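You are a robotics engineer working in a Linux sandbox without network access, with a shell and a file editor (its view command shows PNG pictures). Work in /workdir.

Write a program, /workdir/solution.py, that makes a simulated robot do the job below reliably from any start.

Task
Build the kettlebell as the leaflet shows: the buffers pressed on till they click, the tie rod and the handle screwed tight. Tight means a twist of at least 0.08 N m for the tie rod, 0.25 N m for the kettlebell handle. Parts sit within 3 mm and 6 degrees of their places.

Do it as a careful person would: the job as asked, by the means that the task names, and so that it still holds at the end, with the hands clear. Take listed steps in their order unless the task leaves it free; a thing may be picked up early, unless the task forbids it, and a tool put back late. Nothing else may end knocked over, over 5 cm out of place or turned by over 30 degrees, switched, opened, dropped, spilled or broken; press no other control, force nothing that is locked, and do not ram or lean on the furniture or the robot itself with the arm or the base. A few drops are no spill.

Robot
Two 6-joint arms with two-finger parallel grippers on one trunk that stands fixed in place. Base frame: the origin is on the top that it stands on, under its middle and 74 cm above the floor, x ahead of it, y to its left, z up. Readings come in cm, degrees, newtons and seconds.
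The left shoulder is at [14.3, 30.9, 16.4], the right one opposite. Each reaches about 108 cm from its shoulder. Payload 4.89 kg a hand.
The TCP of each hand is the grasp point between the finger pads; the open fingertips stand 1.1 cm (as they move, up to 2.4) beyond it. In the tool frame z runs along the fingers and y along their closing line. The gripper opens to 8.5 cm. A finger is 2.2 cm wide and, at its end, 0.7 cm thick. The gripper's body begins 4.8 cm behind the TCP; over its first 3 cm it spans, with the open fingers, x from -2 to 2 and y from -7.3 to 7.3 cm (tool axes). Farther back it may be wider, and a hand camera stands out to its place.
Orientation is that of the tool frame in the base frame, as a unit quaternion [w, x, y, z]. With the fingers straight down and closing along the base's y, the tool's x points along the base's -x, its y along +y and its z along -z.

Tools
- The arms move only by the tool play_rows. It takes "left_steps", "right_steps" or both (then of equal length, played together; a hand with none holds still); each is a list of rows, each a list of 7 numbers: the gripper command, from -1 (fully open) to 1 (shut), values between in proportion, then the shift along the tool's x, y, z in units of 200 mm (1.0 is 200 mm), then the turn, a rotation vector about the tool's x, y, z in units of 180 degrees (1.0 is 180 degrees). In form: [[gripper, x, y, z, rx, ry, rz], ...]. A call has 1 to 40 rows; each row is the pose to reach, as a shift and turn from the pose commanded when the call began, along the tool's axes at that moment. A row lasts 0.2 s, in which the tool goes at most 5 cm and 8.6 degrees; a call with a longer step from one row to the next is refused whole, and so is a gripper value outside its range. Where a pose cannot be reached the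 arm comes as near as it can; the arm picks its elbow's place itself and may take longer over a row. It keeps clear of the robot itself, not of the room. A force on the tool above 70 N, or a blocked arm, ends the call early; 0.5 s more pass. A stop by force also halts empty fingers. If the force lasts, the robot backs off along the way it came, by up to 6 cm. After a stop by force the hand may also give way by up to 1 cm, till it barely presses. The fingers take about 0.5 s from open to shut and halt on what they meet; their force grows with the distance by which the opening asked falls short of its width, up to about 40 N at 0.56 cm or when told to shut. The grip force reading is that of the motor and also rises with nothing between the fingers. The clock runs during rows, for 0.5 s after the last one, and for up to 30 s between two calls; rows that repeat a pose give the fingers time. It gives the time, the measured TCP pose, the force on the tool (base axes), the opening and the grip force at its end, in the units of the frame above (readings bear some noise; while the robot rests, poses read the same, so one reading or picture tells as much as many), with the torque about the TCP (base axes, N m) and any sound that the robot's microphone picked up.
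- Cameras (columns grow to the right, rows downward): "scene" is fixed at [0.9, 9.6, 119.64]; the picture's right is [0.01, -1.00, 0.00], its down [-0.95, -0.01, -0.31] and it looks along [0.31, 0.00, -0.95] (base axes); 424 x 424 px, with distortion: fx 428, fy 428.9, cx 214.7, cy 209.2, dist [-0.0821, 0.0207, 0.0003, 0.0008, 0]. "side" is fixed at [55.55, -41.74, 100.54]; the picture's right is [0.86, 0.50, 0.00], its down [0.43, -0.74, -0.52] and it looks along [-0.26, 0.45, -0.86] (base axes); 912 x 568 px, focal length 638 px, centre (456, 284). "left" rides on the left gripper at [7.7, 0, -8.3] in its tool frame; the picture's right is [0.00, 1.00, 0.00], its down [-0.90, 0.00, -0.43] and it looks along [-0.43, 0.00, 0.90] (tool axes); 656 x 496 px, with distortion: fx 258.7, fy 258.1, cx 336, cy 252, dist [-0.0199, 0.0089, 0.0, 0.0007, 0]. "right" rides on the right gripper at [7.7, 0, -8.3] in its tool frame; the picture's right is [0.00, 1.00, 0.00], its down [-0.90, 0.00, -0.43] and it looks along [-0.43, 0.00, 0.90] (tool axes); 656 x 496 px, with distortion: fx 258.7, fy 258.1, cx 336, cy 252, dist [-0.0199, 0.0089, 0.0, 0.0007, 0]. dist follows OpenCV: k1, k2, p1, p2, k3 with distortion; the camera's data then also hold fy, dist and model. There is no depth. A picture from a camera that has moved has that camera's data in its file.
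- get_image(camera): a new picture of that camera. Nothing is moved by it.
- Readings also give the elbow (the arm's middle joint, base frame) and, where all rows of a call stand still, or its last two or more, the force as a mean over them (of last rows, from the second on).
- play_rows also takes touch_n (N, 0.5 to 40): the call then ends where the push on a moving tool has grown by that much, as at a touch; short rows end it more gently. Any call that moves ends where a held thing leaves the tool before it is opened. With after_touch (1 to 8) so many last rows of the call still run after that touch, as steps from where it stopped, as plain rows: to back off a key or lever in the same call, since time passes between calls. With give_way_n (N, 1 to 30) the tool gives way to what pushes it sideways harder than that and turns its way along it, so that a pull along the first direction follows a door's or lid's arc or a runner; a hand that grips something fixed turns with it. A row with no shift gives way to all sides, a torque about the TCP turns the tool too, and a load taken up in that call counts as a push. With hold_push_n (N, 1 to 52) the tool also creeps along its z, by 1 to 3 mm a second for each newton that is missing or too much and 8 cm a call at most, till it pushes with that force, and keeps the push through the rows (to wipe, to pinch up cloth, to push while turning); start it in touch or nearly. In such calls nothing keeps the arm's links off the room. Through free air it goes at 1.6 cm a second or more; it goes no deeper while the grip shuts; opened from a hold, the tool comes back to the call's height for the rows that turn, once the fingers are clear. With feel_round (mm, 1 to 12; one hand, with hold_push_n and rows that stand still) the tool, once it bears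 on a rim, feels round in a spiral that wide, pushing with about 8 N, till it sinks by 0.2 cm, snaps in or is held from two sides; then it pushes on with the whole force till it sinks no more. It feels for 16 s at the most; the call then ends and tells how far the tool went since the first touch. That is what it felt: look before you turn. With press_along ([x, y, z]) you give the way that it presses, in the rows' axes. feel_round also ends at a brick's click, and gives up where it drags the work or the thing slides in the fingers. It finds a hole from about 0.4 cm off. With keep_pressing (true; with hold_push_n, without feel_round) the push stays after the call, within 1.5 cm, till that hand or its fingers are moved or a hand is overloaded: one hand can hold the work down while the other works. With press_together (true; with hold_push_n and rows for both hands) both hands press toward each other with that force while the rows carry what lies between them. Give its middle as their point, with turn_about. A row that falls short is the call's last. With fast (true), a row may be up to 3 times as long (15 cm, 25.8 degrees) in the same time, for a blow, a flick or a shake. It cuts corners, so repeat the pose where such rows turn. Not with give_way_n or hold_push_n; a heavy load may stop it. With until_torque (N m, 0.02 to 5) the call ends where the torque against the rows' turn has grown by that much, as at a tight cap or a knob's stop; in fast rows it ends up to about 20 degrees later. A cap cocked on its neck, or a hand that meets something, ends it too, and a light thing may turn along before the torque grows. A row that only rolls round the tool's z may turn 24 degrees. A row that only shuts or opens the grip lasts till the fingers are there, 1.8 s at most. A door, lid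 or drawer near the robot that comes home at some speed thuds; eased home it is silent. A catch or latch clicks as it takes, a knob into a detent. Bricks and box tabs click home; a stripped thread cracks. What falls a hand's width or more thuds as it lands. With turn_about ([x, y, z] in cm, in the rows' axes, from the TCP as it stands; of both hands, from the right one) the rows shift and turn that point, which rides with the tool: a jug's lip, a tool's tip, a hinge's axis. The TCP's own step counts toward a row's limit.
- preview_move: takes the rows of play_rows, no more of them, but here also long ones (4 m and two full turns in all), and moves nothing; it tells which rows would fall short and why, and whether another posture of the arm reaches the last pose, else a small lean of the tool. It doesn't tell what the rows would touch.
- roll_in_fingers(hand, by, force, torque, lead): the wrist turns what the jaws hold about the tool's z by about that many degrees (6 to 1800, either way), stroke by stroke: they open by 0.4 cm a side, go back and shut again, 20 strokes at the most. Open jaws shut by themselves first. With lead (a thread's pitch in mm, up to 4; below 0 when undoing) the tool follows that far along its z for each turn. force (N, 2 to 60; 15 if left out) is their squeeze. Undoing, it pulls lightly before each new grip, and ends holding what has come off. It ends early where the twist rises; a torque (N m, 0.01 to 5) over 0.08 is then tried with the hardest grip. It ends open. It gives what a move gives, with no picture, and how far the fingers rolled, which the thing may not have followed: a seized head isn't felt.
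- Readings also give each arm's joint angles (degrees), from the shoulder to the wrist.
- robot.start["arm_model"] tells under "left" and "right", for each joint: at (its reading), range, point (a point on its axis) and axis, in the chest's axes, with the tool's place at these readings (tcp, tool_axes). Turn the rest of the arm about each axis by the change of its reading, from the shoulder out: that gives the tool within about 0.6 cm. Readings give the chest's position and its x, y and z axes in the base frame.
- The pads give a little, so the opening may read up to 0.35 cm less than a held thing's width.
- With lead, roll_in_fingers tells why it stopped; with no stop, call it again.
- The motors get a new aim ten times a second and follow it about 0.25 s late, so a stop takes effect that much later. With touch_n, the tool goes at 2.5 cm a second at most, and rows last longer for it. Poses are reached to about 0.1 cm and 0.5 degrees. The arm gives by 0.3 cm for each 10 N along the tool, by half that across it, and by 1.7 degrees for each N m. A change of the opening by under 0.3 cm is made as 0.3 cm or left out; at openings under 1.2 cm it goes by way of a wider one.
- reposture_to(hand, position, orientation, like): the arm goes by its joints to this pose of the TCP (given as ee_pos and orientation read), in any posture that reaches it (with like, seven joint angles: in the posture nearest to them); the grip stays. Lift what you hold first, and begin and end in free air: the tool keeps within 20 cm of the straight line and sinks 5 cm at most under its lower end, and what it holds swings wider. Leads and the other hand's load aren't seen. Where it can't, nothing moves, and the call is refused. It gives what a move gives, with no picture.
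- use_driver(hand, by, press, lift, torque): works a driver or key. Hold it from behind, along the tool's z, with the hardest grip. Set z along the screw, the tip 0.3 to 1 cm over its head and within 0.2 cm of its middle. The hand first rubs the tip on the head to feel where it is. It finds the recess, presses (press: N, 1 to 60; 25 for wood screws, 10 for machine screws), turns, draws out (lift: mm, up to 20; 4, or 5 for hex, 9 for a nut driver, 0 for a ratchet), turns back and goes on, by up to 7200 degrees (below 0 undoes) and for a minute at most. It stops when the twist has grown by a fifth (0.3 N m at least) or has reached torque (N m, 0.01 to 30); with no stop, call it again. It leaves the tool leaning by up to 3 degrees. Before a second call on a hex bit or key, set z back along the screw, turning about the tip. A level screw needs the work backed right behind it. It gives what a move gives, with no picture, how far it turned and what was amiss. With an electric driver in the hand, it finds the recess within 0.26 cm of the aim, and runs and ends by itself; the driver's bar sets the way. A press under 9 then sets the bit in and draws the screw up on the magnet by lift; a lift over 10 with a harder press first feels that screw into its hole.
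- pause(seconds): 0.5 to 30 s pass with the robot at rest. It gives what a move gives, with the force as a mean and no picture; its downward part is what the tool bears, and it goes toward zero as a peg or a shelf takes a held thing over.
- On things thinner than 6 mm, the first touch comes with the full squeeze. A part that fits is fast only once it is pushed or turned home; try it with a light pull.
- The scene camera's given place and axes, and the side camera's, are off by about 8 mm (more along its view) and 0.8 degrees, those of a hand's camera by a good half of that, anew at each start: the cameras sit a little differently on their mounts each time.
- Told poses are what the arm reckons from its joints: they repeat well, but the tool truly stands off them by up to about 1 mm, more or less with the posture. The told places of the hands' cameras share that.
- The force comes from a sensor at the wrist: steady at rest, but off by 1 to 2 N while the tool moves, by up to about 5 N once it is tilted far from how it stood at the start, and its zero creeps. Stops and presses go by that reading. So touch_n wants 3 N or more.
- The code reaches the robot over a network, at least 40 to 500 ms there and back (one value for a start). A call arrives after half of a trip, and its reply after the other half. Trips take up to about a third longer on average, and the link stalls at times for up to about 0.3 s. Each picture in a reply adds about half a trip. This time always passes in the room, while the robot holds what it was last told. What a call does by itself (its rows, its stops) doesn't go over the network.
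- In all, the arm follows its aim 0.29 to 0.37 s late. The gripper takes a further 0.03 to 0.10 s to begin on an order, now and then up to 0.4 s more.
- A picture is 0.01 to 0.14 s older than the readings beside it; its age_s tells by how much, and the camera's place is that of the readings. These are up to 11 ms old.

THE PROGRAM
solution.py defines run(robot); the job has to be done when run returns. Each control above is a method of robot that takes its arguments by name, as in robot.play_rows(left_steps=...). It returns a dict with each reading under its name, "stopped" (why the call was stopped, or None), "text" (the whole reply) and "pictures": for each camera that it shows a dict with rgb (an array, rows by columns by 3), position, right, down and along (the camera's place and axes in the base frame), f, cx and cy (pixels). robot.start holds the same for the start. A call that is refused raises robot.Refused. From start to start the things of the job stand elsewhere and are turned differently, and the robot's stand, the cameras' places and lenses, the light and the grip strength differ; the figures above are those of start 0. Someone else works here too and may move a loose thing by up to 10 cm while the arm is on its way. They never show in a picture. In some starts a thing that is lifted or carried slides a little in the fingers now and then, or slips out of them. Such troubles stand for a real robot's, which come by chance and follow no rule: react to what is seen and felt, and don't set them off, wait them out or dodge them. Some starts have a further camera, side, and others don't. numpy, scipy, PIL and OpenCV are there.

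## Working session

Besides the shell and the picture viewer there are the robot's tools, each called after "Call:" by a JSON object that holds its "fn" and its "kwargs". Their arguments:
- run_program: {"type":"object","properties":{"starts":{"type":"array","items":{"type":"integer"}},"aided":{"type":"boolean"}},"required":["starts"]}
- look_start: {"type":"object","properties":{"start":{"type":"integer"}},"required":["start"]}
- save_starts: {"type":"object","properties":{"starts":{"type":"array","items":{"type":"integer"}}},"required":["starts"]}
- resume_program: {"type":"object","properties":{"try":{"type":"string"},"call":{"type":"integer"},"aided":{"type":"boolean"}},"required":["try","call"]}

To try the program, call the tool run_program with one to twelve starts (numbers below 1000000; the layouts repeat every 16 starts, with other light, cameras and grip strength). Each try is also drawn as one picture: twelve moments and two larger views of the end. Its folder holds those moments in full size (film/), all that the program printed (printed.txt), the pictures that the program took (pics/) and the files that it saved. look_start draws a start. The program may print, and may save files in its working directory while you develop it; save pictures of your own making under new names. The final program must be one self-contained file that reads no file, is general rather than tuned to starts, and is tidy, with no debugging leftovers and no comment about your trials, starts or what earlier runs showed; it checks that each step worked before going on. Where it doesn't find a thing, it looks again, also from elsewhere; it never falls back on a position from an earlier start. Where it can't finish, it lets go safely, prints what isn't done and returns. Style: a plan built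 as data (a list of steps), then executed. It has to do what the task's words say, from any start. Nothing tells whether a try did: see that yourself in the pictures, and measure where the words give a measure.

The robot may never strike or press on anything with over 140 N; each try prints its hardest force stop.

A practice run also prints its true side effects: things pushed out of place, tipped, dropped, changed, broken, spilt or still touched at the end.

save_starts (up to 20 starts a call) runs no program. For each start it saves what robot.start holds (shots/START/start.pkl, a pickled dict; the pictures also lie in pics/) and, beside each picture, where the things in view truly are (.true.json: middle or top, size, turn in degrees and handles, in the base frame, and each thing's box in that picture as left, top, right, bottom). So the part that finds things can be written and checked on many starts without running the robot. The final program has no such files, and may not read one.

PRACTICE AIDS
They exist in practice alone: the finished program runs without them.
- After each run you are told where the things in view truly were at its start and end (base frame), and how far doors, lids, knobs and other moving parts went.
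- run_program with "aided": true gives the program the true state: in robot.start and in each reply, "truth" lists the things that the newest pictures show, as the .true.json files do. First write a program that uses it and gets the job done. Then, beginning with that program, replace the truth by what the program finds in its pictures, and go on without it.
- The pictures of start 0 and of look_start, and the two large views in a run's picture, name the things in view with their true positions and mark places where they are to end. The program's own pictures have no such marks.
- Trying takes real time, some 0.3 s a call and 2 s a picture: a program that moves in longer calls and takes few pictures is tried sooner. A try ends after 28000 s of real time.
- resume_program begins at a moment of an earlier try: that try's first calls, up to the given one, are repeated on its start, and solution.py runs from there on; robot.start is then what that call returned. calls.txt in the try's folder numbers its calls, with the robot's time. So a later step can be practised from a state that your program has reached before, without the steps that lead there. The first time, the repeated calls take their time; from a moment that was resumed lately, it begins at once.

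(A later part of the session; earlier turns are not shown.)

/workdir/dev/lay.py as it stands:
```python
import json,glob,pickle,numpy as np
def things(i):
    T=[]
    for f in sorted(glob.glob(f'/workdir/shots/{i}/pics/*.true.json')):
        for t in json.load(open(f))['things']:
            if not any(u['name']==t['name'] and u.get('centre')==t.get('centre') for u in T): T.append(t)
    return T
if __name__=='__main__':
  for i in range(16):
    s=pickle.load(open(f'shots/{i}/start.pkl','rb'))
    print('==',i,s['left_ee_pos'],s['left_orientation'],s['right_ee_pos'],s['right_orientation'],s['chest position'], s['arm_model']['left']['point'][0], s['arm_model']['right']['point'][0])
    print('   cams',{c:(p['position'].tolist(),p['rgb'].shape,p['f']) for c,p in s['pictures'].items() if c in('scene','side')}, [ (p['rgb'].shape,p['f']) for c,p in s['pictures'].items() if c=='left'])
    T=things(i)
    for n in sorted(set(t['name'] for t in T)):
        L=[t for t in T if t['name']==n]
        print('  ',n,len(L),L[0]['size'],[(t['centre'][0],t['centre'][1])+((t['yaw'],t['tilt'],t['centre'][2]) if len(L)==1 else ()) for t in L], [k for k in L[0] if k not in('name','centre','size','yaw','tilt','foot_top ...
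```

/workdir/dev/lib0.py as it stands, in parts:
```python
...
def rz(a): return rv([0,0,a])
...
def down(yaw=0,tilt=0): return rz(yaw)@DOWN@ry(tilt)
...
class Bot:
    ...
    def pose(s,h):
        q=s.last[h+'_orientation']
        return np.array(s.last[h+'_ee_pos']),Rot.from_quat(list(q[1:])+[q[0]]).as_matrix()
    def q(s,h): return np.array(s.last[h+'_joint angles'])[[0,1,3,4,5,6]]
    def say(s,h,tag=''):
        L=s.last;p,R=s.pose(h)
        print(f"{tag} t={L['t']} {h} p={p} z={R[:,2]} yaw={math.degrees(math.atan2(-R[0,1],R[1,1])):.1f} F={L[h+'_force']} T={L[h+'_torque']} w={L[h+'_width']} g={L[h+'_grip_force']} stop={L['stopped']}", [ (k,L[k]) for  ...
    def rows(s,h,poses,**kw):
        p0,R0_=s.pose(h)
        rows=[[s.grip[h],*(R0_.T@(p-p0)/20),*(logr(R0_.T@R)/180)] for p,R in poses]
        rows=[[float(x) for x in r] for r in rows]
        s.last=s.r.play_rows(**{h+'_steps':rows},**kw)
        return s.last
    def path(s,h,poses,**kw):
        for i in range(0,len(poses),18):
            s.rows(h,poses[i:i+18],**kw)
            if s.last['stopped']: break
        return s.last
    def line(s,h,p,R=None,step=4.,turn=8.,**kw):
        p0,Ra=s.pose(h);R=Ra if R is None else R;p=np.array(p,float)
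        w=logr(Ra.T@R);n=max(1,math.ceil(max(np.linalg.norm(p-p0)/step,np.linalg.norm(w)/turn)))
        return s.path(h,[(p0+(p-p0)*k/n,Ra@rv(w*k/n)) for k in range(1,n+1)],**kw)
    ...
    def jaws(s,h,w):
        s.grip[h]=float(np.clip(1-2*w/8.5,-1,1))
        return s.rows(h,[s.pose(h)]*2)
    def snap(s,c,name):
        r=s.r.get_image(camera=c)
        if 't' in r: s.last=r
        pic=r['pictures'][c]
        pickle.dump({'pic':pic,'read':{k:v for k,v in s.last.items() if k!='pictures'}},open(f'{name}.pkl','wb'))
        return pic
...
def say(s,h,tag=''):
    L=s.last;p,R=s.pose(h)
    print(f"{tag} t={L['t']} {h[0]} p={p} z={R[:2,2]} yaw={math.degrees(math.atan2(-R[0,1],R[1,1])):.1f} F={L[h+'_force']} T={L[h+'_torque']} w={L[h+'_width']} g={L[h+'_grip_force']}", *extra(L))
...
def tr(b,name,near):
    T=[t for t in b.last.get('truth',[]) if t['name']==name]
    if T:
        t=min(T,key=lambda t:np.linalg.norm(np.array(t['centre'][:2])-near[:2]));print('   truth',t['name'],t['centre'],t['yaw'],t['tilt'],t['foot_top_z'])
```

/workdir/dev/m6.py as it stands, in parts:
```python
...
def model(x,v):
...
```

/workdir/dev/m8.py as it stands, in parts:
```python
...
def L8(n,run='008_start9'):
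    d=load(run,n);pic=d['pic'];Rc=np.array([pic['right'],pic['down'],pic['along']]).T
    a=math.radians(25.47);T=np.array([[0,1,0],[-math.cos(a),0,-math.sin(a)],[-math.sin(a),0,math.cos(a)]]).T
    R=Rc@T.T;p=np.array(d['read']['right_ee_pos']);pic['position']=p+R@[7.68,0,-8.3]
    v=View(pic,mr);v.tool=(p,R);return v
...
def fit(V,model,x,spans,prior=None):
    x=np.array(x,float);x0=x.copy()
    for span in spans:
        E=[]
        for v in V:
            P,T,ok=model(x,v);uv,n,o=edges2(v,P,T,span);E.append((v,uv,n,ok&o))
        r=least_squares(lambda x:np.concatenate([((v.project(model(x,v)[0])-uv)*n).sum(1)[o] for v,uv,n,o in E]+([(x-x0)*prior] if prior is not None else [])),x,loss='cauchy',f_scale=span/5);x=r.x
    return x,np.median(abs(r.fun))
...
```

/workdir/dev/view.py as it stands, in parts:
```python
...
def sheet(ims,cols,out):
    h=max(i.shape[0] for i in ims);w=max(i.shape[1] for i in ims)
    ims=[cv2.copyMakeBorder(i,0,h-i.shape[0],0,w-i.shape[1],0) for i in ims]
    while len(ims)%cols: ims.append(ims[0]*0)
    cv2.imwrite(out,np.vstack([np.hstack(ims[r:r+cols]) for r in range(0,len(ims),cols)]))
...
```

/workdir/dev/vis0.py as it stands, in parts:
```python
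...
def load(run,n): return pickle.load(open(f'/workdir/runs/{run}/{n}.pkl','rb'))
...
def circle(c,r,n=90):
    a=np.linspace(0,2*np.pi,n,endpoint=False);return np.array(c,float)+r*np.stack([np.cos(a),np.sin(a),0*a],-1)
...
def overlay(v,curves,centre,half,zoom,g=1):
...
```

Call:
{"fn": "resume_program", "kwargs": {"try": "010_start9", "call": 222, "aided": true}}

```text
start 9: the program crashed; ended at 459 s after 22 calls; force stops 0; side effects: none; picture: runs/011_start9/film.png
truly, at the start (base frame, cm): kettlebell base middle [34.1, -0.5, 3.3], turned -167.0 degrees; weight carrier middle [39.1, 20.4, 2.8], turned -95.0 degrees; steel weight middle [30.2, 32.9, 3.8], turned -140.0 degrees; steel weight middle [40.8, 43.4, 3.8], turned -20.0 degrees; steel weight middle [44.4, 35.1, 3.8], turned 68.0 degrees; steel weight middle [10.0, 16.4, 3.8], turned 54.0 degrees; steel weight middle [25.4, 40.7, 3.8], turned -52.0 degrees; steel weight middle [19.1, 10.7, 3.8], turned 179.0 degrees; top shell middle [41.5, -25.0, 5.0], turned -90.0 degrees; rubber buffer middle [47.8, 9.7, 0.6], turned -66.0 degrees; rubber buffer middle [37.9, -13.5, 0.6], turned -59.0 degrees; rubber buffer middle [14.1, -30.4, 0.6], turned 32.0 degrees; rubber buffer middle [28.9, 15.8, 0.6], turned -42.0 degrees; rubber buffer middle [20.3, -3.7, 0.6], turned 93.0 degrees; rubber buffer middle [24.6, -24.1, 0.6], turned -7.0 degrees; tie rod middle [30.5, -13.5, 8.2], turned -90.0 degrees
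truly, at the end (base frame, cm): kettlebell base middle [34.1, -0.5, 3.3], turned -167.0 degrees; steel weight middle [44.4, 35.1, 3.8], turned 68.0 degrees; steel weight middle [10.0, 16.4, 3.8], turned 54.0 degrees; steel weight middle [25.4, 40.7, 3.8], turned -52.0 degrees; steel weight middle [19.1, 10.7, 3.8], turned 179.0 degrees; top shell middle [34.1, -0.5, 10.9], turned -90.0 degrees; rubber buffer middle [47.8, 9.7, 0.6], turned -66.0 degrees; rubber buffer middle [37.9, -13.5, 0.6], turned -59.0 degrees; rubber buffer middle [14.1, -30.4, 0.6], turned 32.0 degrees; rubber buffer middle [20.3, -3.7, 0.6], turned 93.0 degrees; rubber buffer middle [24.6, -24.1, 0.6], turned -7.0 degrees; kettlebell handle middle [34.1, -0.5, 21.9], turned 90.0 degrees; leaflet middle [60.6, 0.5, 13.3], turned -90.0 degrees
over t=436.2 l p=[34.05 -0.81 29.49] z=[0.013 0.007] yaw=90.2 F=[0.2, 0.1, -6.1] T=[-0.03, 0.04, 0.02] w=2.55 g=40.5
   truth kettlebell handle [34.1, -0.6, 24.2] -90.0 1 [18.4, 30.1]
   truth kettlebell handle [34.2, -0.5, 22.9] -90.0 1 [17.1, 28.8]
touch t=444.1 l p=[34.09 -0.67 27.27] z=[0.01  0.007] yaw=90.2 F=[0.1, 0.9, -6.4] T=[-0.1, 0.18, 0.01] w=2.55 g=40.5 stopped in row 6 (left hand): the force on the tool changed by as much as was asked; the commanded pose now lies on the row's line, as far along as the tool got
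   truth kettlebell handle [34.1, -0.5, 22.0] -90.0 0 [16.1, 27.8]
16.6912673133034
turn t=448.1 l p=[34.13 -0.37 27.19] z=[-0.004 -0.016] yaw=-89.9 F=[-0.7, 3.9, -0.2] T=[-0.03, 0.23, 0.04] w=2.55 g=40.7
   truth kettlebell handle [34.1, -0.5, 21.9] 90.0 0 [16.1, 27.7]
open t=451.4 l p=[34.13 -0.35 27.2 ] z=[-0.004 -0.016] yaw=-89.8 F=[0.2, 0.6, -0.6] T=[-0.08, 0.03, -0.01] w=4.99 g=0.0
   truth kettlebell handle [34.1, -0.5, 21.9] 90.0 0 [16.1, 27.7]
grip t=458.6 l p=[33.89 -0.74 31.57] z=[0.003 0.003] yaw=143.0 F=[0.4, 0.0, -1.1] T=[-0.01, 0.04, 0.01] w=0.0 g=32.5
Traceback (most recent call last):
  File "solution.py", line 119, in run
    b.rows(h,[(base+[0,0,z-.075*k/9],down(90-20*k)) for k in range(1,10)],until_torque=.35);b.say(h,'turn');z-=.075
    ~~~~~~^^^^^^^^^^^^^^^^^^^^^^^^^^^^^^^^^^^^^^^^^^^^^^^^^^^^^^^^^^^^^^^^^^^^^^^^^^^^^^^^^
  File "solution.py", line 49, in rows
    s.last=s.r.play_rows(**{h+'_steps':rows},**kw)
           ~~~~~~~~~~~~~^^^^^^^^^^^^^^^^^^^^^^^^^^
Refused: row 1 steps farther than a row can; nothing moved
```

```bash
cd /workdir; tail -9 runs/011_start9/calls.txt; cat > dev/e10.py <<'E'
def run(robot):
    b=Bot(robot);A=np.array
    h='left';o='right';base=A([34.12,-.55,0])
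    def look(n,c): b.snap(c,n);b.last=robot.pause(seconds=.5);tr(b,'kettlebell handle',base)
    b.grip[o]=-0.18;b.grip[h]=-0.18
    z=b.pose(h)[0][2];print(b.q(h))
    for i in range(20):
        P=[(base+[0,0,z+4.5],down(-90))]+[(base+[0,0,z+4.5],down(-90+22.5*k)) for k in range(1,9)]+[(base+[0,0,z+2],down(90)),(base+[0,0,z],down(90))]
        b.rows(h,P)
        b.jaws(h,0);b.say(h,'grip')
        b.rows(h,[(base+[0,0,z-.075*k/9],down(90-20*k)) for k in range(1,10)],until_torque=.35);b.say(h,'turn');z-=.075
        st=b.last['stopped']
        if st or i%4==0: look(f'p{i}',o)
        if st: break
        b.jaws(h,5)
    for i in range(8):
        p,R=b.pose(h)
        b.line(h,p,R@rz(2));b.say(h,'more');tr(b,'kettlebell base',base)
E
cat dev/lib0.py dev/e10.py > solution.py
```

```text
235 448.3 s get_image
236 449.6 s pause
237 451.4 s play_rows
238 451.5 s get_image
239 452.8 s pause
240 454.1 s play_rows
241 456.1 s play_rows
242 457.1 s play_rows
243 458.6 s play_rows
```

Call:
{"fn": "resume_program", "kwargs": {"try": "011_start9", "call": 239, "aided": true}}

```text
start 9: the program crashed; ended at 493 s after 21 calls; force stops 0; side effects: kb handle is still touched; picture: runs/012_start9/film.png
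truly, at the start (base frame, cm): kettlebell base middle [34.1, -0.5, 3.3], turned -167.0 degrees; weight carrier middle [39.1, 20.4, 2.8], turned -95.0 degrees; steel weight middle [30.2, 32.9, 3.8], turned -140.0 degrees; steel weight middle [40.8, 43.4, 3.8], turned -20.0 degrees; steel weight middle [44.4, 35.1, 3.8], turned 68.0 degrees; steel weight middle [10.0, 16.4, 3.8], turned 54.0 degrees; steel weight middle [25.4, 40.7, 3.8], turned -52.0 degrees; steel weight middle [19.1, 10.7, 3.8], turned 179.0 degrees; top shell middle [41.5, -25.0, 5.0], turned -90.0 degrees; rubber buffer middle [47.8, 9.7, 0.6], turned -66.0 degrees; rubber buffer middle [37.9, -13.5, 0.6], turned -59.0 degrees; rubber buffer middle [14.1, -30.4, 0.6], turned 32.0 degrees; rubber buffer middle [28.9, 15.8, 0.6], turned -42.0 degrees; rubber buffer middle [20.3, -3.7, 0.6], turned 93.0 degrees; rubber buffer middle [24.6, -24.1, 0.6], turned -7.0 degrees; tie rod middle [30.5, -13.5, 8.2], turned -90.0 degrees
truly, at the end (base frame, cm): kettlebell base middle [34.1, -0.5, 3.3], turned -167.0 degrees; steel weight middle [44.4, 35.1, 3.8], turned 68.0 degrees; steel weight middle [10.0, 16.4, 3.8], turned 54.0 degrees; steel weight middle [25.4, 40.7, 3.8], turned -52.0 degrees; steel weight middle [19.1, 10.7, 3.8], turned 179.0 degrees; top shell middle [34.1, -0.5, 10.9], turned -90.0 degrees; rubber buffer middle [47.8, 9.7, 0.6], turned -66.0 degrees; rubber buffer middle [37.9, -13.5, 0.6], turned -59.0 degrees; rubber buffer middle [14.1, -30.4, 0.6], turned 32.0 degrees; rubber buffer middle [20.3, -3.7, 0.6], turned 93.0 degrees; rubber buffer middle [24.6, -24.1, 0.6], turned -7.0 degrees; tie rod middle [34.1, -0.5, 9.2], turned -89.0 degrees; kettlebell handle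 middle [34.1, -0.5, 21.7], turned 90.0 degrees; leaflet middle [60.6, 0.5, 13.3], turned -90.0 degrees
[ 40.8   0.5 100.2 100.8  89.1 -49.4]
grip t=456.7 l p=[34.12 -0.59 27.58] z=[0.001 0.001] yaw=90.0 F=[0.3, 0.9, 2.5] T=[-0.09, 0.09, 0.01] w=2.6 g=40.5
turn t=459.2 l p=[34.12 -0.45 27.49] z=[ 0.001 -0.004] yaw=-90.0 F=[0.2, 0.0, 3.4] T=[0.01, 0.01, 0.05] w=2.55 g=40.7
   truth kettlebell handle [34.1, -0.5, 21.9] -90.0 0 [16.1, 27.7]
grip t=466.6 l p=[34.16 -0.52 27.38] z=[-0.003 -0.003] yaw=90.0 F=[-2.0, 0.1, -0.3] T=[-0.04, 0.1, 0.0] w=2.55 g=40.4
turn t=469.2 l p=[34.11 -0.52 27.29] z=[ 0.006 -0.003] yaw=-89.9 F=[0.4, 1.0, -0.7] T=[-0.03, 0.03, 0.0] w=2.55 g=41.0
grip t=474.9 l p=[34.12 -0.59 27.42] z=[-0.004  0.001] yaw=89.9 F=[0.4, 0.5, 0.5] T=[-0.07, -0.01, 0.01] w=2.6 g=41.2
turn t=477.4 l p=[34.11 -0.46 27.34] z=[0.004 0.001] yaw=-90.2 F=[0.1, 3.9, 2.6] T=[-0.16, -0.02, 0.05] w=2.55 g=41.2
grip t=483.7 l p=[34.13 -0.66 27.17] z=[-0.004 -0.004] yaw=90.4 F=[0.2, 0.8, 0.4] T=[-0.11, 0.06, 0.01] w=2.6 g=40.7
turn t=486.3 l p=[34.12 -0.37 27.1 ] z=[0.004 0.004] yaw=-90.2 F=[-0.7, 4.5, -1.0] T=[-0.19, 0.1, 0.02] w=2.55 g=40.3
grip t=493.0 l p=[34.13 -0.75 27.34] z=[ 0. -0.] yaw=90.1 F=[0.7, 1.5, -0.6] T=[-0.25, -0.18, 0.0] w=2.55 g=40.5
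Traceback (most recent call last):
  File "solution.py", line 110, in run
    b.rows(h,[(base+[0,0,z-.075*k/9],down(90-20*k)) for k in range(1,10)],until_torque=.35);b.say(h,'turn');z-=.075
    ~~~~~~^^^^^^^^^^^^^^^^^^^^^^^^^^^^^^^^^^^^^^^^^^^^^^^^^^^^^^^^^^^^^^^^^^^^^^^^^^^^^^^^^
  File "solution.py", line 49, in rows
    s.last=s.r.play_rows(**{h+'_steps':rows},**kw)
           ~~~~~~~~~~~~~^^^^^^^^^^^^^^^^^^^^^^^^^^
Refused: row 1 steps farther than a row can; nothing moved
```

```bash
cd /workdir; tail -2 runs/012_start9/calls.txt; cat > dev/e10.py <<'E'
def run(robot):
    b=Bot(robot);A=np.array
    h='left';o='right';base=A([34.12,-.55,0])
    def look(n,c): b.snap(c,n);b.last=robot.pause(seconds=.5);tr(b,'kettlebell handle',base)
    def rel(rows,**kw): b.last=robot.play_rows(left_steps=[[g,0,0,z/20,0,0,a/180] for g,z,a in rows],**kw)
    b.grip[o]=-0.18;b.grip[h]=1
    for i in range(20):
        rel([(1,.075*k/9,20*k) for k in range(1,10)],until_torque=.35);b.say(h,'turn')
        st=b.last['stopped']
        if st or i%4==0: look(f'p{i}',o)
        if st: break
        rel([(-.18,0,0)]*2+[(-.18,-4.5,0)]+[(-.18,-4.5,-22.5*k) for k in range(1,9)]+[(-.18,-2,-180),(-.18,0,-180),(-.18,0,-180),(1,0,-180),(1,0,-180)]);b.say(h,'grip')
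    for i in range(8):
        rel([(1,0,2)]);b.say(h,'more');tr(b,'kettlebell base',base)
    rel([(-.18,0,0)]*2+[(-.18,-4.5,0)]);look('end',o);look('end2',h)
E
cat dev/lib0.py dev/e10.py > solution.py
```

```text
258 491.1 s play_rows
259 493.0 s play_rows
```

Call:
{"fn": "resume_program", "kwargs": {"try": "012_start9", "call": 259, "aided": true}}

```text
start 9: the program ran to its end; ended at 527 s after 22 calls; force stops 0; side effects: none; picture: runs/013_start9/film.png
truly, at the start (base frame, cm): kettlebell base middle [34.1, -0.5, 3.3], turned -167.0 degrees; weight carrier middle [39.1, 20.4, 2.8], turned -95.0 degrees; steel weight middle [30.2, 32.9, 3.8], turned -140.0 degrees; steel weight middle [40.8, 43.4, 3.8], turned -20.0 degrees; steel weight middle [44.4, 35.1, 3.8], turned 68.0 degrees; steel weight middle [10.0, 16.4, 3.8], turned 54.0 degrees; steel weight middle [25.4, 40.7, 3.8], turned -52.0 degrees; steel weight middle [19.1, 10.7, 3.8], turned 179.0 degrees; top shell middle [41.5, -25.0, 5.0], turned -90.0 degrees; rubber buffer middle [47.8, 9.7, 0.6], turned -66.0 degrees; rubber buffer middle [37.9, -13.5, 0.6], turned -59.0 degrees; rubber buffer middle [14.1, -30.4, 0.6], turned 32.0 degrees; rubber buffer middle [28.9, 15.8, 0.6], turned -42.0 degrees; rubber buffer middle [20.3, -3.7, 0.6], turned 93.0 degrees; rubber buffer middle [24.6, -24.1, 0.6], turned -7.0 degrees; tie rod middle [30.5, -13.5, 8.2], turned -90.0 degrees
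truly, at the end (base frame, cm): kettlebell base middle [34.0, 0.1, 3.3], turned -178.0 degrees; steel weight middle [44.4, 35.1, 3.8], turned 68.0 degrees; steel weight middle [10.0, 16.4, 3.8], turned 54.0 degrees; steel weight middle [25.4, 40.7, 3.8], turned -52.0 degrees; steel weight middle [19.1, 10.7, 3.8], turned 179.0 degrees; top shell middle [34.1, 0.1, 10.9], turned -100.0 degrees; rubber buffer middle [47.8, 9.7, 0.6], turned -66.0 degrees; rubber buffer middle [37.9, -13.5, 0.6], turned -59.0 degrees; rubber buffer middle [14.1, -30.4, 0.6], turned 32.0 degrees; rubber buffer middle [20.3, -3.7, 0.6], turned 93.0 degrees; rubber buffer middle [24.6, -24.1, 0.6], turned -7.0 degrees; kettlebell handle middle [34.0, 0.1, 21.5], turned 14.0 degrees; leaflet middle [60.6, 0.5, 13.3], turned -90.0 degrees
turn t=495.6 l p=[34.17 -0.47 27.29] z=[0.001 0.007] yaw=-89.8 F=[-1.8, 11.6, 3.4] T=[0.18, 0.07, 0.04] w=2.55 g=40.9
   truth kettlebell handle [34.1, -0.6, 21.6] -90.0 0 [15.7, 27.5]
grip t=502.6 l p=[34.15 -0.77 27.23] z=[-0.004  0.001] yaw=90.2 F=[0.0, 0.9, -0.2] T=[-0.15, 0.06, -0.01] w=2.55 g=41.1
turn t=505.1 l p=[34.14 -0.4  27.19] z=[0.001 0.007] yaw=-89.8 F=[-0.4, 11.2, 1.0] T=[0.14, 0.07, 0.16] w=2.55 g=40.1
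grip t=511.2 l p=[34.13 -0.8  27.21] z=[-0.006  0.003] yaw=90.2 F=[0.5, 0.1, -1.0] T=[-0.04, 0.06, 0.02] w=2.55 g=40.5
turn t=512.8 l p=[34.   -0.54 27.16] z=[-0.004  0.009] yaw=28.2 F=[3.5, 7.2, -0.6] T=[0.03, 0.29, -0.62] w=2.6 g=40.6 stopped in row 5 (left hand): the torque grew by the amount asked; the commanded pose is now the measured one
   truth kettlebell handle [34.2, -0.4, 21.5] 28.0 0 [15.7, 27.3]
more t=515.2 l p=[33.98 -0.54 27.17] z=[0.    0.008] yaw=27.8 F=[4.4, 6.0, -0.6] T=[0.0, -0.02, 0.38] w=2.55 g=40.9
   truth kettlebell base [34.2, -0.4, 3.3] -169.0 0 [0.0, 6.6]
more t=516.2 l p=[33.98 -0.55 27.17] z=[-0.002  0.008] yaw=26.6 F=[0.3, 2.9, 0.3] T=[0.18, 0.03, 0.76] w=2.6 g=40.5
   truth kettlebell base [34.2, -0.4, 3.3] -169.0 0 [0.0, 6.6]
more t=517.2 l p=[33.97 -0.54 27.16] z=[-0.    0.01] yaw=24.7 F=[0.8, 4.0, 0.2] T=[-0.09, 0.12, 0.75] w=2.6 g=40.7
   truth kettlebell base [34.2, -0.4, 3.3] -169.0 0 [0.0, 6.6]
more t=518.1 l p=[33.68 -0.56 27.03] z=[-0.005  0.005] yaw=21.6 F=[-7.7, 3.5, -1.2] T=[0.04, 0.07, 0.18] w=2.55 g=40.9
   truth kettlebell base [33.7, -0.4, 3.4] -170.0 1 [-0.1, 6.8]
more t=519.1 l p=[33.73 -0.53 27.03] z=[-0.008  0.009] yaw=19.9 F=[-7.1, 4.2, -0.9] T=[0.0, 0.06, 0.32] w=2.55 g=40.0
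   truth kettlebell base [33.7, -0.2, 3.4] -172.0 1 [-0.1, 6.9]
more t=520.1 l p=[33.72 -0.47 27.02] z=[-0.004  0.012] yaw=17.7 F=[-6.6, 7.6, -0.9] T=[0.12, -0.08, 0.26] w=2.55 g=40.6
   truth kettlebell base [33.8, -0.1, 3.4] -174.0 1 [-0.1, 6.8]
more t=521.0 l p=[33.78 -0.43 27.05] z=[-0.002  0.014] yaw=15.9 F=[-3.9, 9.3, -0.1] T=[0.1, -0.07, 0.28] w=2.55 g=40.3
   truth kettlebell base [33.9, 0.0, 3.4] -175.0 1 [-0.1, 6.8]
more t=522.0 l p=[33.82 -0.39 27.05] z=[0.    0.016] yaw=13.9 F=[-1.2, 10.7, -0.3] T=[0.06, 0.02, 0.35] w=2.55 g=40.9
   truth kettlebell base [34.1, 0.0, 3.4] -177.0 1 [-0.1, 6.8]
   truth kettlebell handle [34.0, 0.1, 21.5] 14.0 0 [15.7, 27.3]
   truth kettlebell handle [34.0, 0.1, 21.5] 14.0 0 [15.7, 27.3]
```

```bash
cd /workdir; cat > dev/m10.py <<'E'
import sys;sys.path.insert(0,'/workdir/dev')
from m8 import *
ims=[overlay(L8(n,r),[],[34.1,-.5,17],75,4,1.5) for n,r in(('o0','011_start9'),('o1','011_start9'),('o2','011_start9'),('o4','011_start9'),('p0','013_start9'),('end','013_start9'))]
sheet(ims,3,'/workdir/dev/a.png')
E
python3 dev/m10.py
```

```text
(no output)
```

View /workdir/dev/a.png

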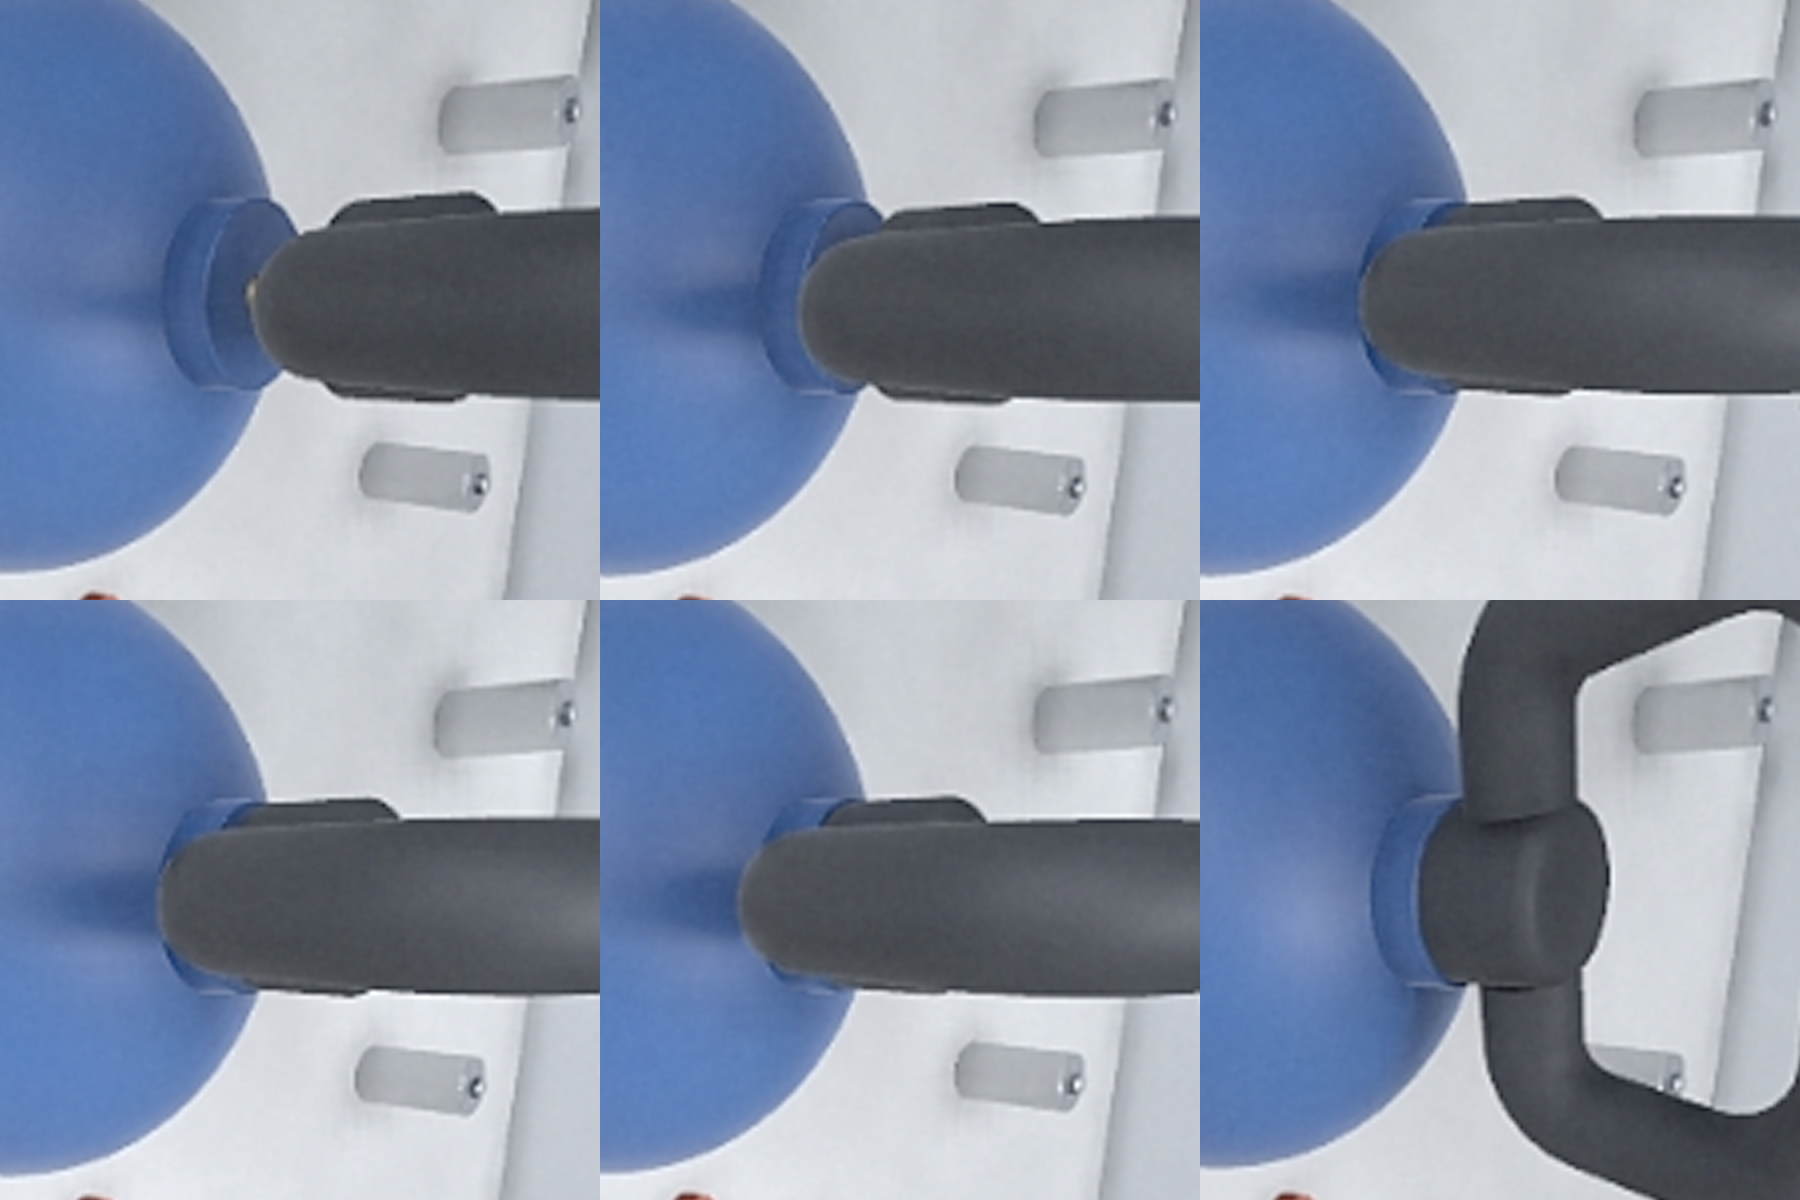

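```bash
cd /workdir; cat > dev/m10.py <<'E'
import sys;sys.path.insert(0,'/workdir/dev')
from m8 import *
import m6
SH=np.array([6.96,5.182,8.068,3.012,2.057,1.277,2.028,-1.682,1.277])
v=L8('end','013_start9')
def m(x,v):
    H=Rot.from_euler('z',x[3],degrees=True).as_matrix()@np.c_[[1,0,0],[0,0,1],[0,-1,0]]@Rot.from_euler('xz',[1e-3,0]).as_matrix()
    return m6.model(np.r_[x[:3],Rot.from_matrix(H).as_euler('ZXY',degrees=True),SH],v)
x,e=fit([v],m,[34,0,17.9,14],(8,6,4,3,2,1.5));print(x,e)
ims=[overlay(v,[m(x,v)[0][m(x,v)[2]],circle([x[0],x[1],15.8],2.167,50)],[34.1,-.5,17],60,8,2)]
ims+=[overlay(G('ha3'),[],[45,-46,2],60,8,2)]
sheet(ims,2,'/workdir/dev/a.png')
E
python3 dev/m10.py 2>&1 | grep -v -i -e warn -e gimbal -e return
```

```text
[33.958 -0.036 17.402 14.173] 0.09725897509719113
```

View /workdir/dev/a.png

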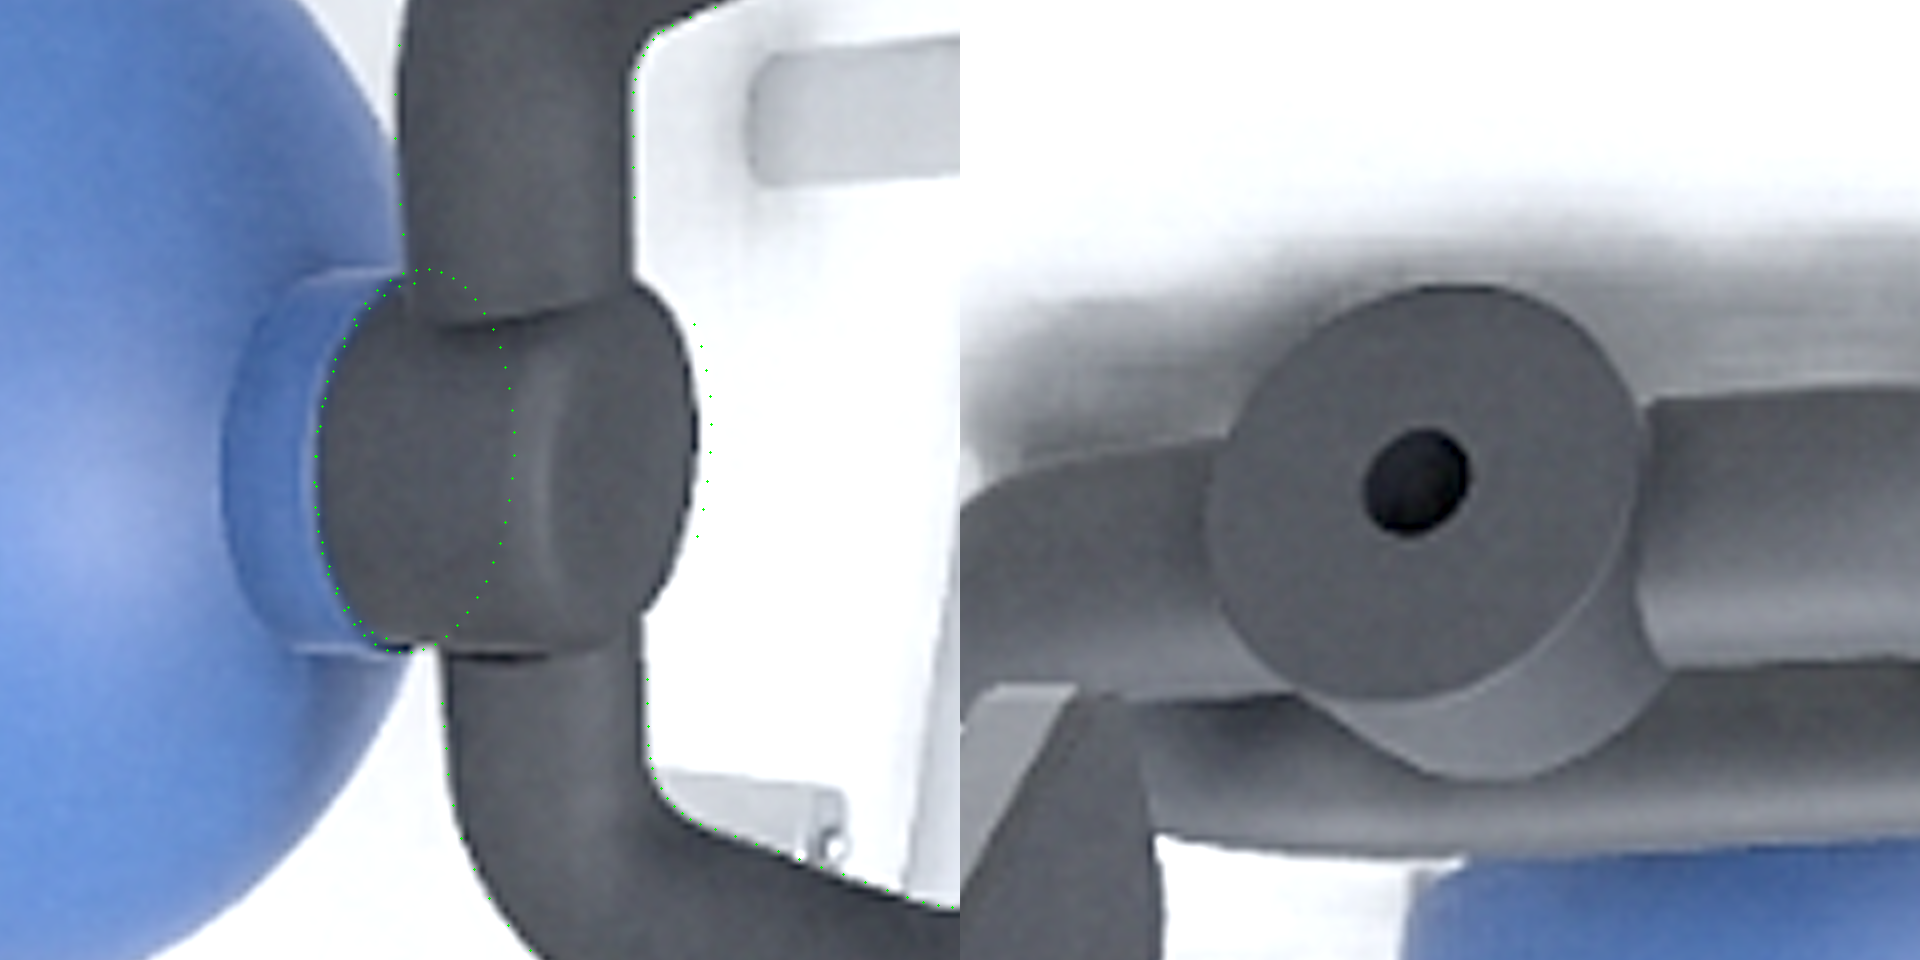

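```bash
cd /workdir; python3 - <<'E'
import pickle,sys,numpy as np,json
sys.path.insert(0,'dev')
from lay import things
sz={}
for i in range(16):
    s=pickle.load(open(f'shots/{i}/start.pkl','rb'))
    print(i,s['left_ee_pos'],s['left_orientation'],s['right_ee_pos'],s['right_orientation'],s['left_joint angles'],s['right_joint angles'],list(s['pictures']))
    for t in things(i): sz.setdefault(t['name'],set()).add(tuple(t['size']))
print(sz)
print({k:(v if k!='rgb' else v.shape) for k,v in s['pictures']['left'].items()})
E
ls runs/010_start9/pics | head; cat runs/010_start9/pics/$(ls runs/010_start9/pics | grep json | head -1)
```

```text
0 [32.97, 45.42, 27.89] [0.0, 0.001, 1.0, 0.0] [65.26, -28.15, 27.85] [-0.001, -0.001, 1.0, 0.0] [-36.8, -36.9, 0.0, 124.4, 87.5, 90.0, -36.8] [0.4, 14.5, 0.0, 83.5, 97.9, 90.0, 0.3] ['scene', 'right', 'left', 'side']
1 [36.83, 42.38, 27.24] [0.0, 0.0, 1.0, 0.0] [47.45, 1.63, 31.47] [0.0, 0.0, 1.0, 0.0] [-26.4, -30.2, 0.0, 122.7, 92.4, 90.0, -26.5] [33.6, 13.0, 0.0, 80.2, 93.1, 90.0, 33.6] ['scene', 'right', 'left', 'side']
2 [54.69, 35.04, 28.92] [0.0, 0.0, 1.0, 0.0] [54.9, -11.58, 31.96] [0.0, -0.001, 1.0, -0.001] [-7.7, -1.9, 0.0, 100.4, 98.4, 90.0, -7.7] [18.5, 9.3, 0.0, 83.8, 93.1, 90.1, 18.4] ['scene', 'right', 'left', 'side']
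3 [54.46, 13.5, 27.87] [0.0, 0.0, 1.0, 0.0] [59.84, -50.41, 34.64] [-0.001, 0.001, 1.0, 0.0] [16.6, 8.0, 0.0, 91.5, 99.5, 90.0, 16.6] [-23.1, 5.0, 0.0, 84.8, 89.7, 90.1, -23.0] ['scene', 'right', 'left', 'side']
4 [44.59, 46.97, 28.18] [0.002, 0.001, 1.0, 0.0] [38.53, 4.78, 31.91] [0.0, 0.0, 1.0, 0.0] [-27.5, -17.1, 0.0, 114.0, 97.1, 89.9, -27.6] [41.6, 8.5, 0.0, 84.9, 93.4, 90.0, 41.5] ['scene', 'right', 'left', 'side']
5 [49.76, 26.0, 34.41] [0.0, 0.001, 1.0, 0.0] [59.62, -13.76, 27.12] [-0.002, 0.0, 1.0, 0.001] [3.3, -6.2, 0.0, 96.3, 90.0, 90.0, 3.3] [14.9, 14.3, 0.0, 84.9, 99.0, 89.9, 14.9] ['scene', 'right', 'left', 'side']
6 [55.48, 8.09, 35.3] [0.0, 0.0, 1.0, 0.0] [46.06, -32.01, 36.34] [0.0, 0.0, 1.0, 0.0] [21.5, 12.6, 0.0, 75.0, 87.7, 90.0, 21.5] [-5.0, -13.7, 0.0, 99.5, 85.8, 90.0, -4.9] ['scene', 'right', 'left', 'side']
7 [37.7, 28.88, 28.15] [0.0, 0.0, 1.0, 0.0] [53.77, -15.6, 32.18] [0.0, 0.0, 1.0, 0.001] [-0.5, -24.3, 0.0, 118.4, 94.0, 90.0, -0.5] [14.7, 5.1, 0.0, 88.4, 93.5, 89.9, 14.7] ['scene', 'right', 'left', 'side']
8 [50.41, 37.25, 36.07] [0.0, 0.0, 1.0, 0.0] [55.78, -5.94, 25.65] [0.0, 0.001, 1.0, 0.0] [-11.4, -8.9, 0.0, 96.1, 87.3, 90.0, -11.4] [23.3, 15.7, 0.0, 85.3, 101.0, 90.0, 23.3] ['scene', 'right', 'left', 'side']
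9 [39.02, 40.31, 35.26] [0.002, 0.0, 1.0, 0.0] [47.4, 1.87, 31.98] [0.001, 0.0, 1.0, 0.0] [-21.0, -26.2, 0.0, 109.0, 83.0, 89.9, -21.0] [33.9, 13.1, 0.0, 79.3, 92.5, 90.1, 33.9] ['scene', 'right', 'left', 'side']
10 [54.23, 14.51, 31.8] [0.0, 0.0, 1.0, 0.0] [52.15, -32.3, 29.35] [0.0, 0.001, 1.0, 0.0] [15.7, 6.4, 0.0, 87.4, 93.9, 90.0, 15.7] [-4.6, -5.0, 0.0, 102.6, 97.6, 90.0, -4.5] ['scene', 'right', 'left', 'side']
11 [52.9, 50.18, 26.15] [-0.001, 0.0, 1.0, -0.001] [47.44, -1.28, 28.88] [0.0, 0.0, 1.0, 0.0] [-26.3, -3.4, 0.0, 105.9, 102.3, 90.0, -26.3] [31.2, 10.4, 0.0, 87.0, 97.5, 90.0, 31.2] ['scene', 'right', 'left', 'side']
12 [55.39, 25.07, 31.47] [0.0, 0.0, 1.0, 0.0] [54.95, -11.36, 34.59] [0.0, 0.0, 1.0, 0.0] [4.1, 1.9, 0.0, 92.8, 94.7, 90.0, 4.0] [18.6, 9.4, 0.0, 79.9, 89.3, 90.0, 18.6] ['scene', 'right', 'left', 'side']
13 [39.75, 39.59, 28.87] [0.0, 0.0, 1.0, 0.0] [47.4, -2.07, 29.45] [0.0, -0.001, 1.0, 0.0] [-19.3, -25.2, 0.0, 117.8, 92.6, 90.0, -19.3] [30.5, 9.5, 0.0, 87.3, 96.9, 90.0, 30.4] ['scene', 'right', 'left', 'side']
14 [56.56, 25.43, 27.93] [0.0, 0.0, 1.0, 0.0] [61.95, -23.8, 28.46] [0.0, 0.0, 1.0, 0.0] [3.5, 3.8, 0.0, 96.0, 99.8, 90.0, 3.5] [4.8, 11.5, 0.0, 86.4, 97.9, 90.0, 4.9] ['scene', 'right', 'left', 'side']
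15 [30.04, 36.76, 27.7] [0.001, 0.0, 1.0, 0.0] [47.39, 3.62, 28.37] [0.001, 0.0, 1.0, 0.001] [-20.7, -41.9, 0.0, 126.3, 84.4, 90.0, -20.7] [35.2, 15.2, 0.0, 81.9, 97.3, 90.0, 35.2] ['scene', 'right', 'left', 'side']
{'kettlebell base': {(16.4, 16.4, 6.6)}, 'weight carrier': {(12.3, 11.2, 5.6)}, 'steel weight': {(3.4, 3.4, 7.5)}, 'top shell': {(16.4, 16.4, 9.9)}, 'rubber buffer': {(2.4, 2.4, 1.2)}, 'tie rod': {(1.5, 1.5, 15.9)}}
{'position': array([22.37, 36.68, 36.01]), 'right': array([-1.e-03,  1.e+00, -2.e-04]), 'down': array([0.9022, 0.001 , 0.4313]), 'along': array([ 4.313e-01,  3.000e-04, -9.022e-01]), 'f': 258.7, 'cx': 336.0, 'cy': 252.0, 'fy': 258.1, 'dist': array([-0.0199,  0.0089,  0.    ,  0.0007,  0.    ]), 'model': 'radial', 'age_s': 0.122, 'rgb': (496, 656, 3)}
213_right.json
213_right.png
216_right.json
216_right.png
221_right.json
221_right.png
226_left.json
226_left.png
229_left.json
229_left.png
{"position": [37.06, -45.52, 11.34], "right": [-0.1689, 0.9789, -0.1143], "down": [0.8809, 0.202, 0.4281], "along": [0.4422, -0.0284, -0.8965], "f": 258.7, "cx": 336.0, "cy": 252.0, "fy": 258.1, "dist": [-0.0199, 0.0089, 0.0, 0.0007, 0], "model": "radial", "age_s": 0.056}
```

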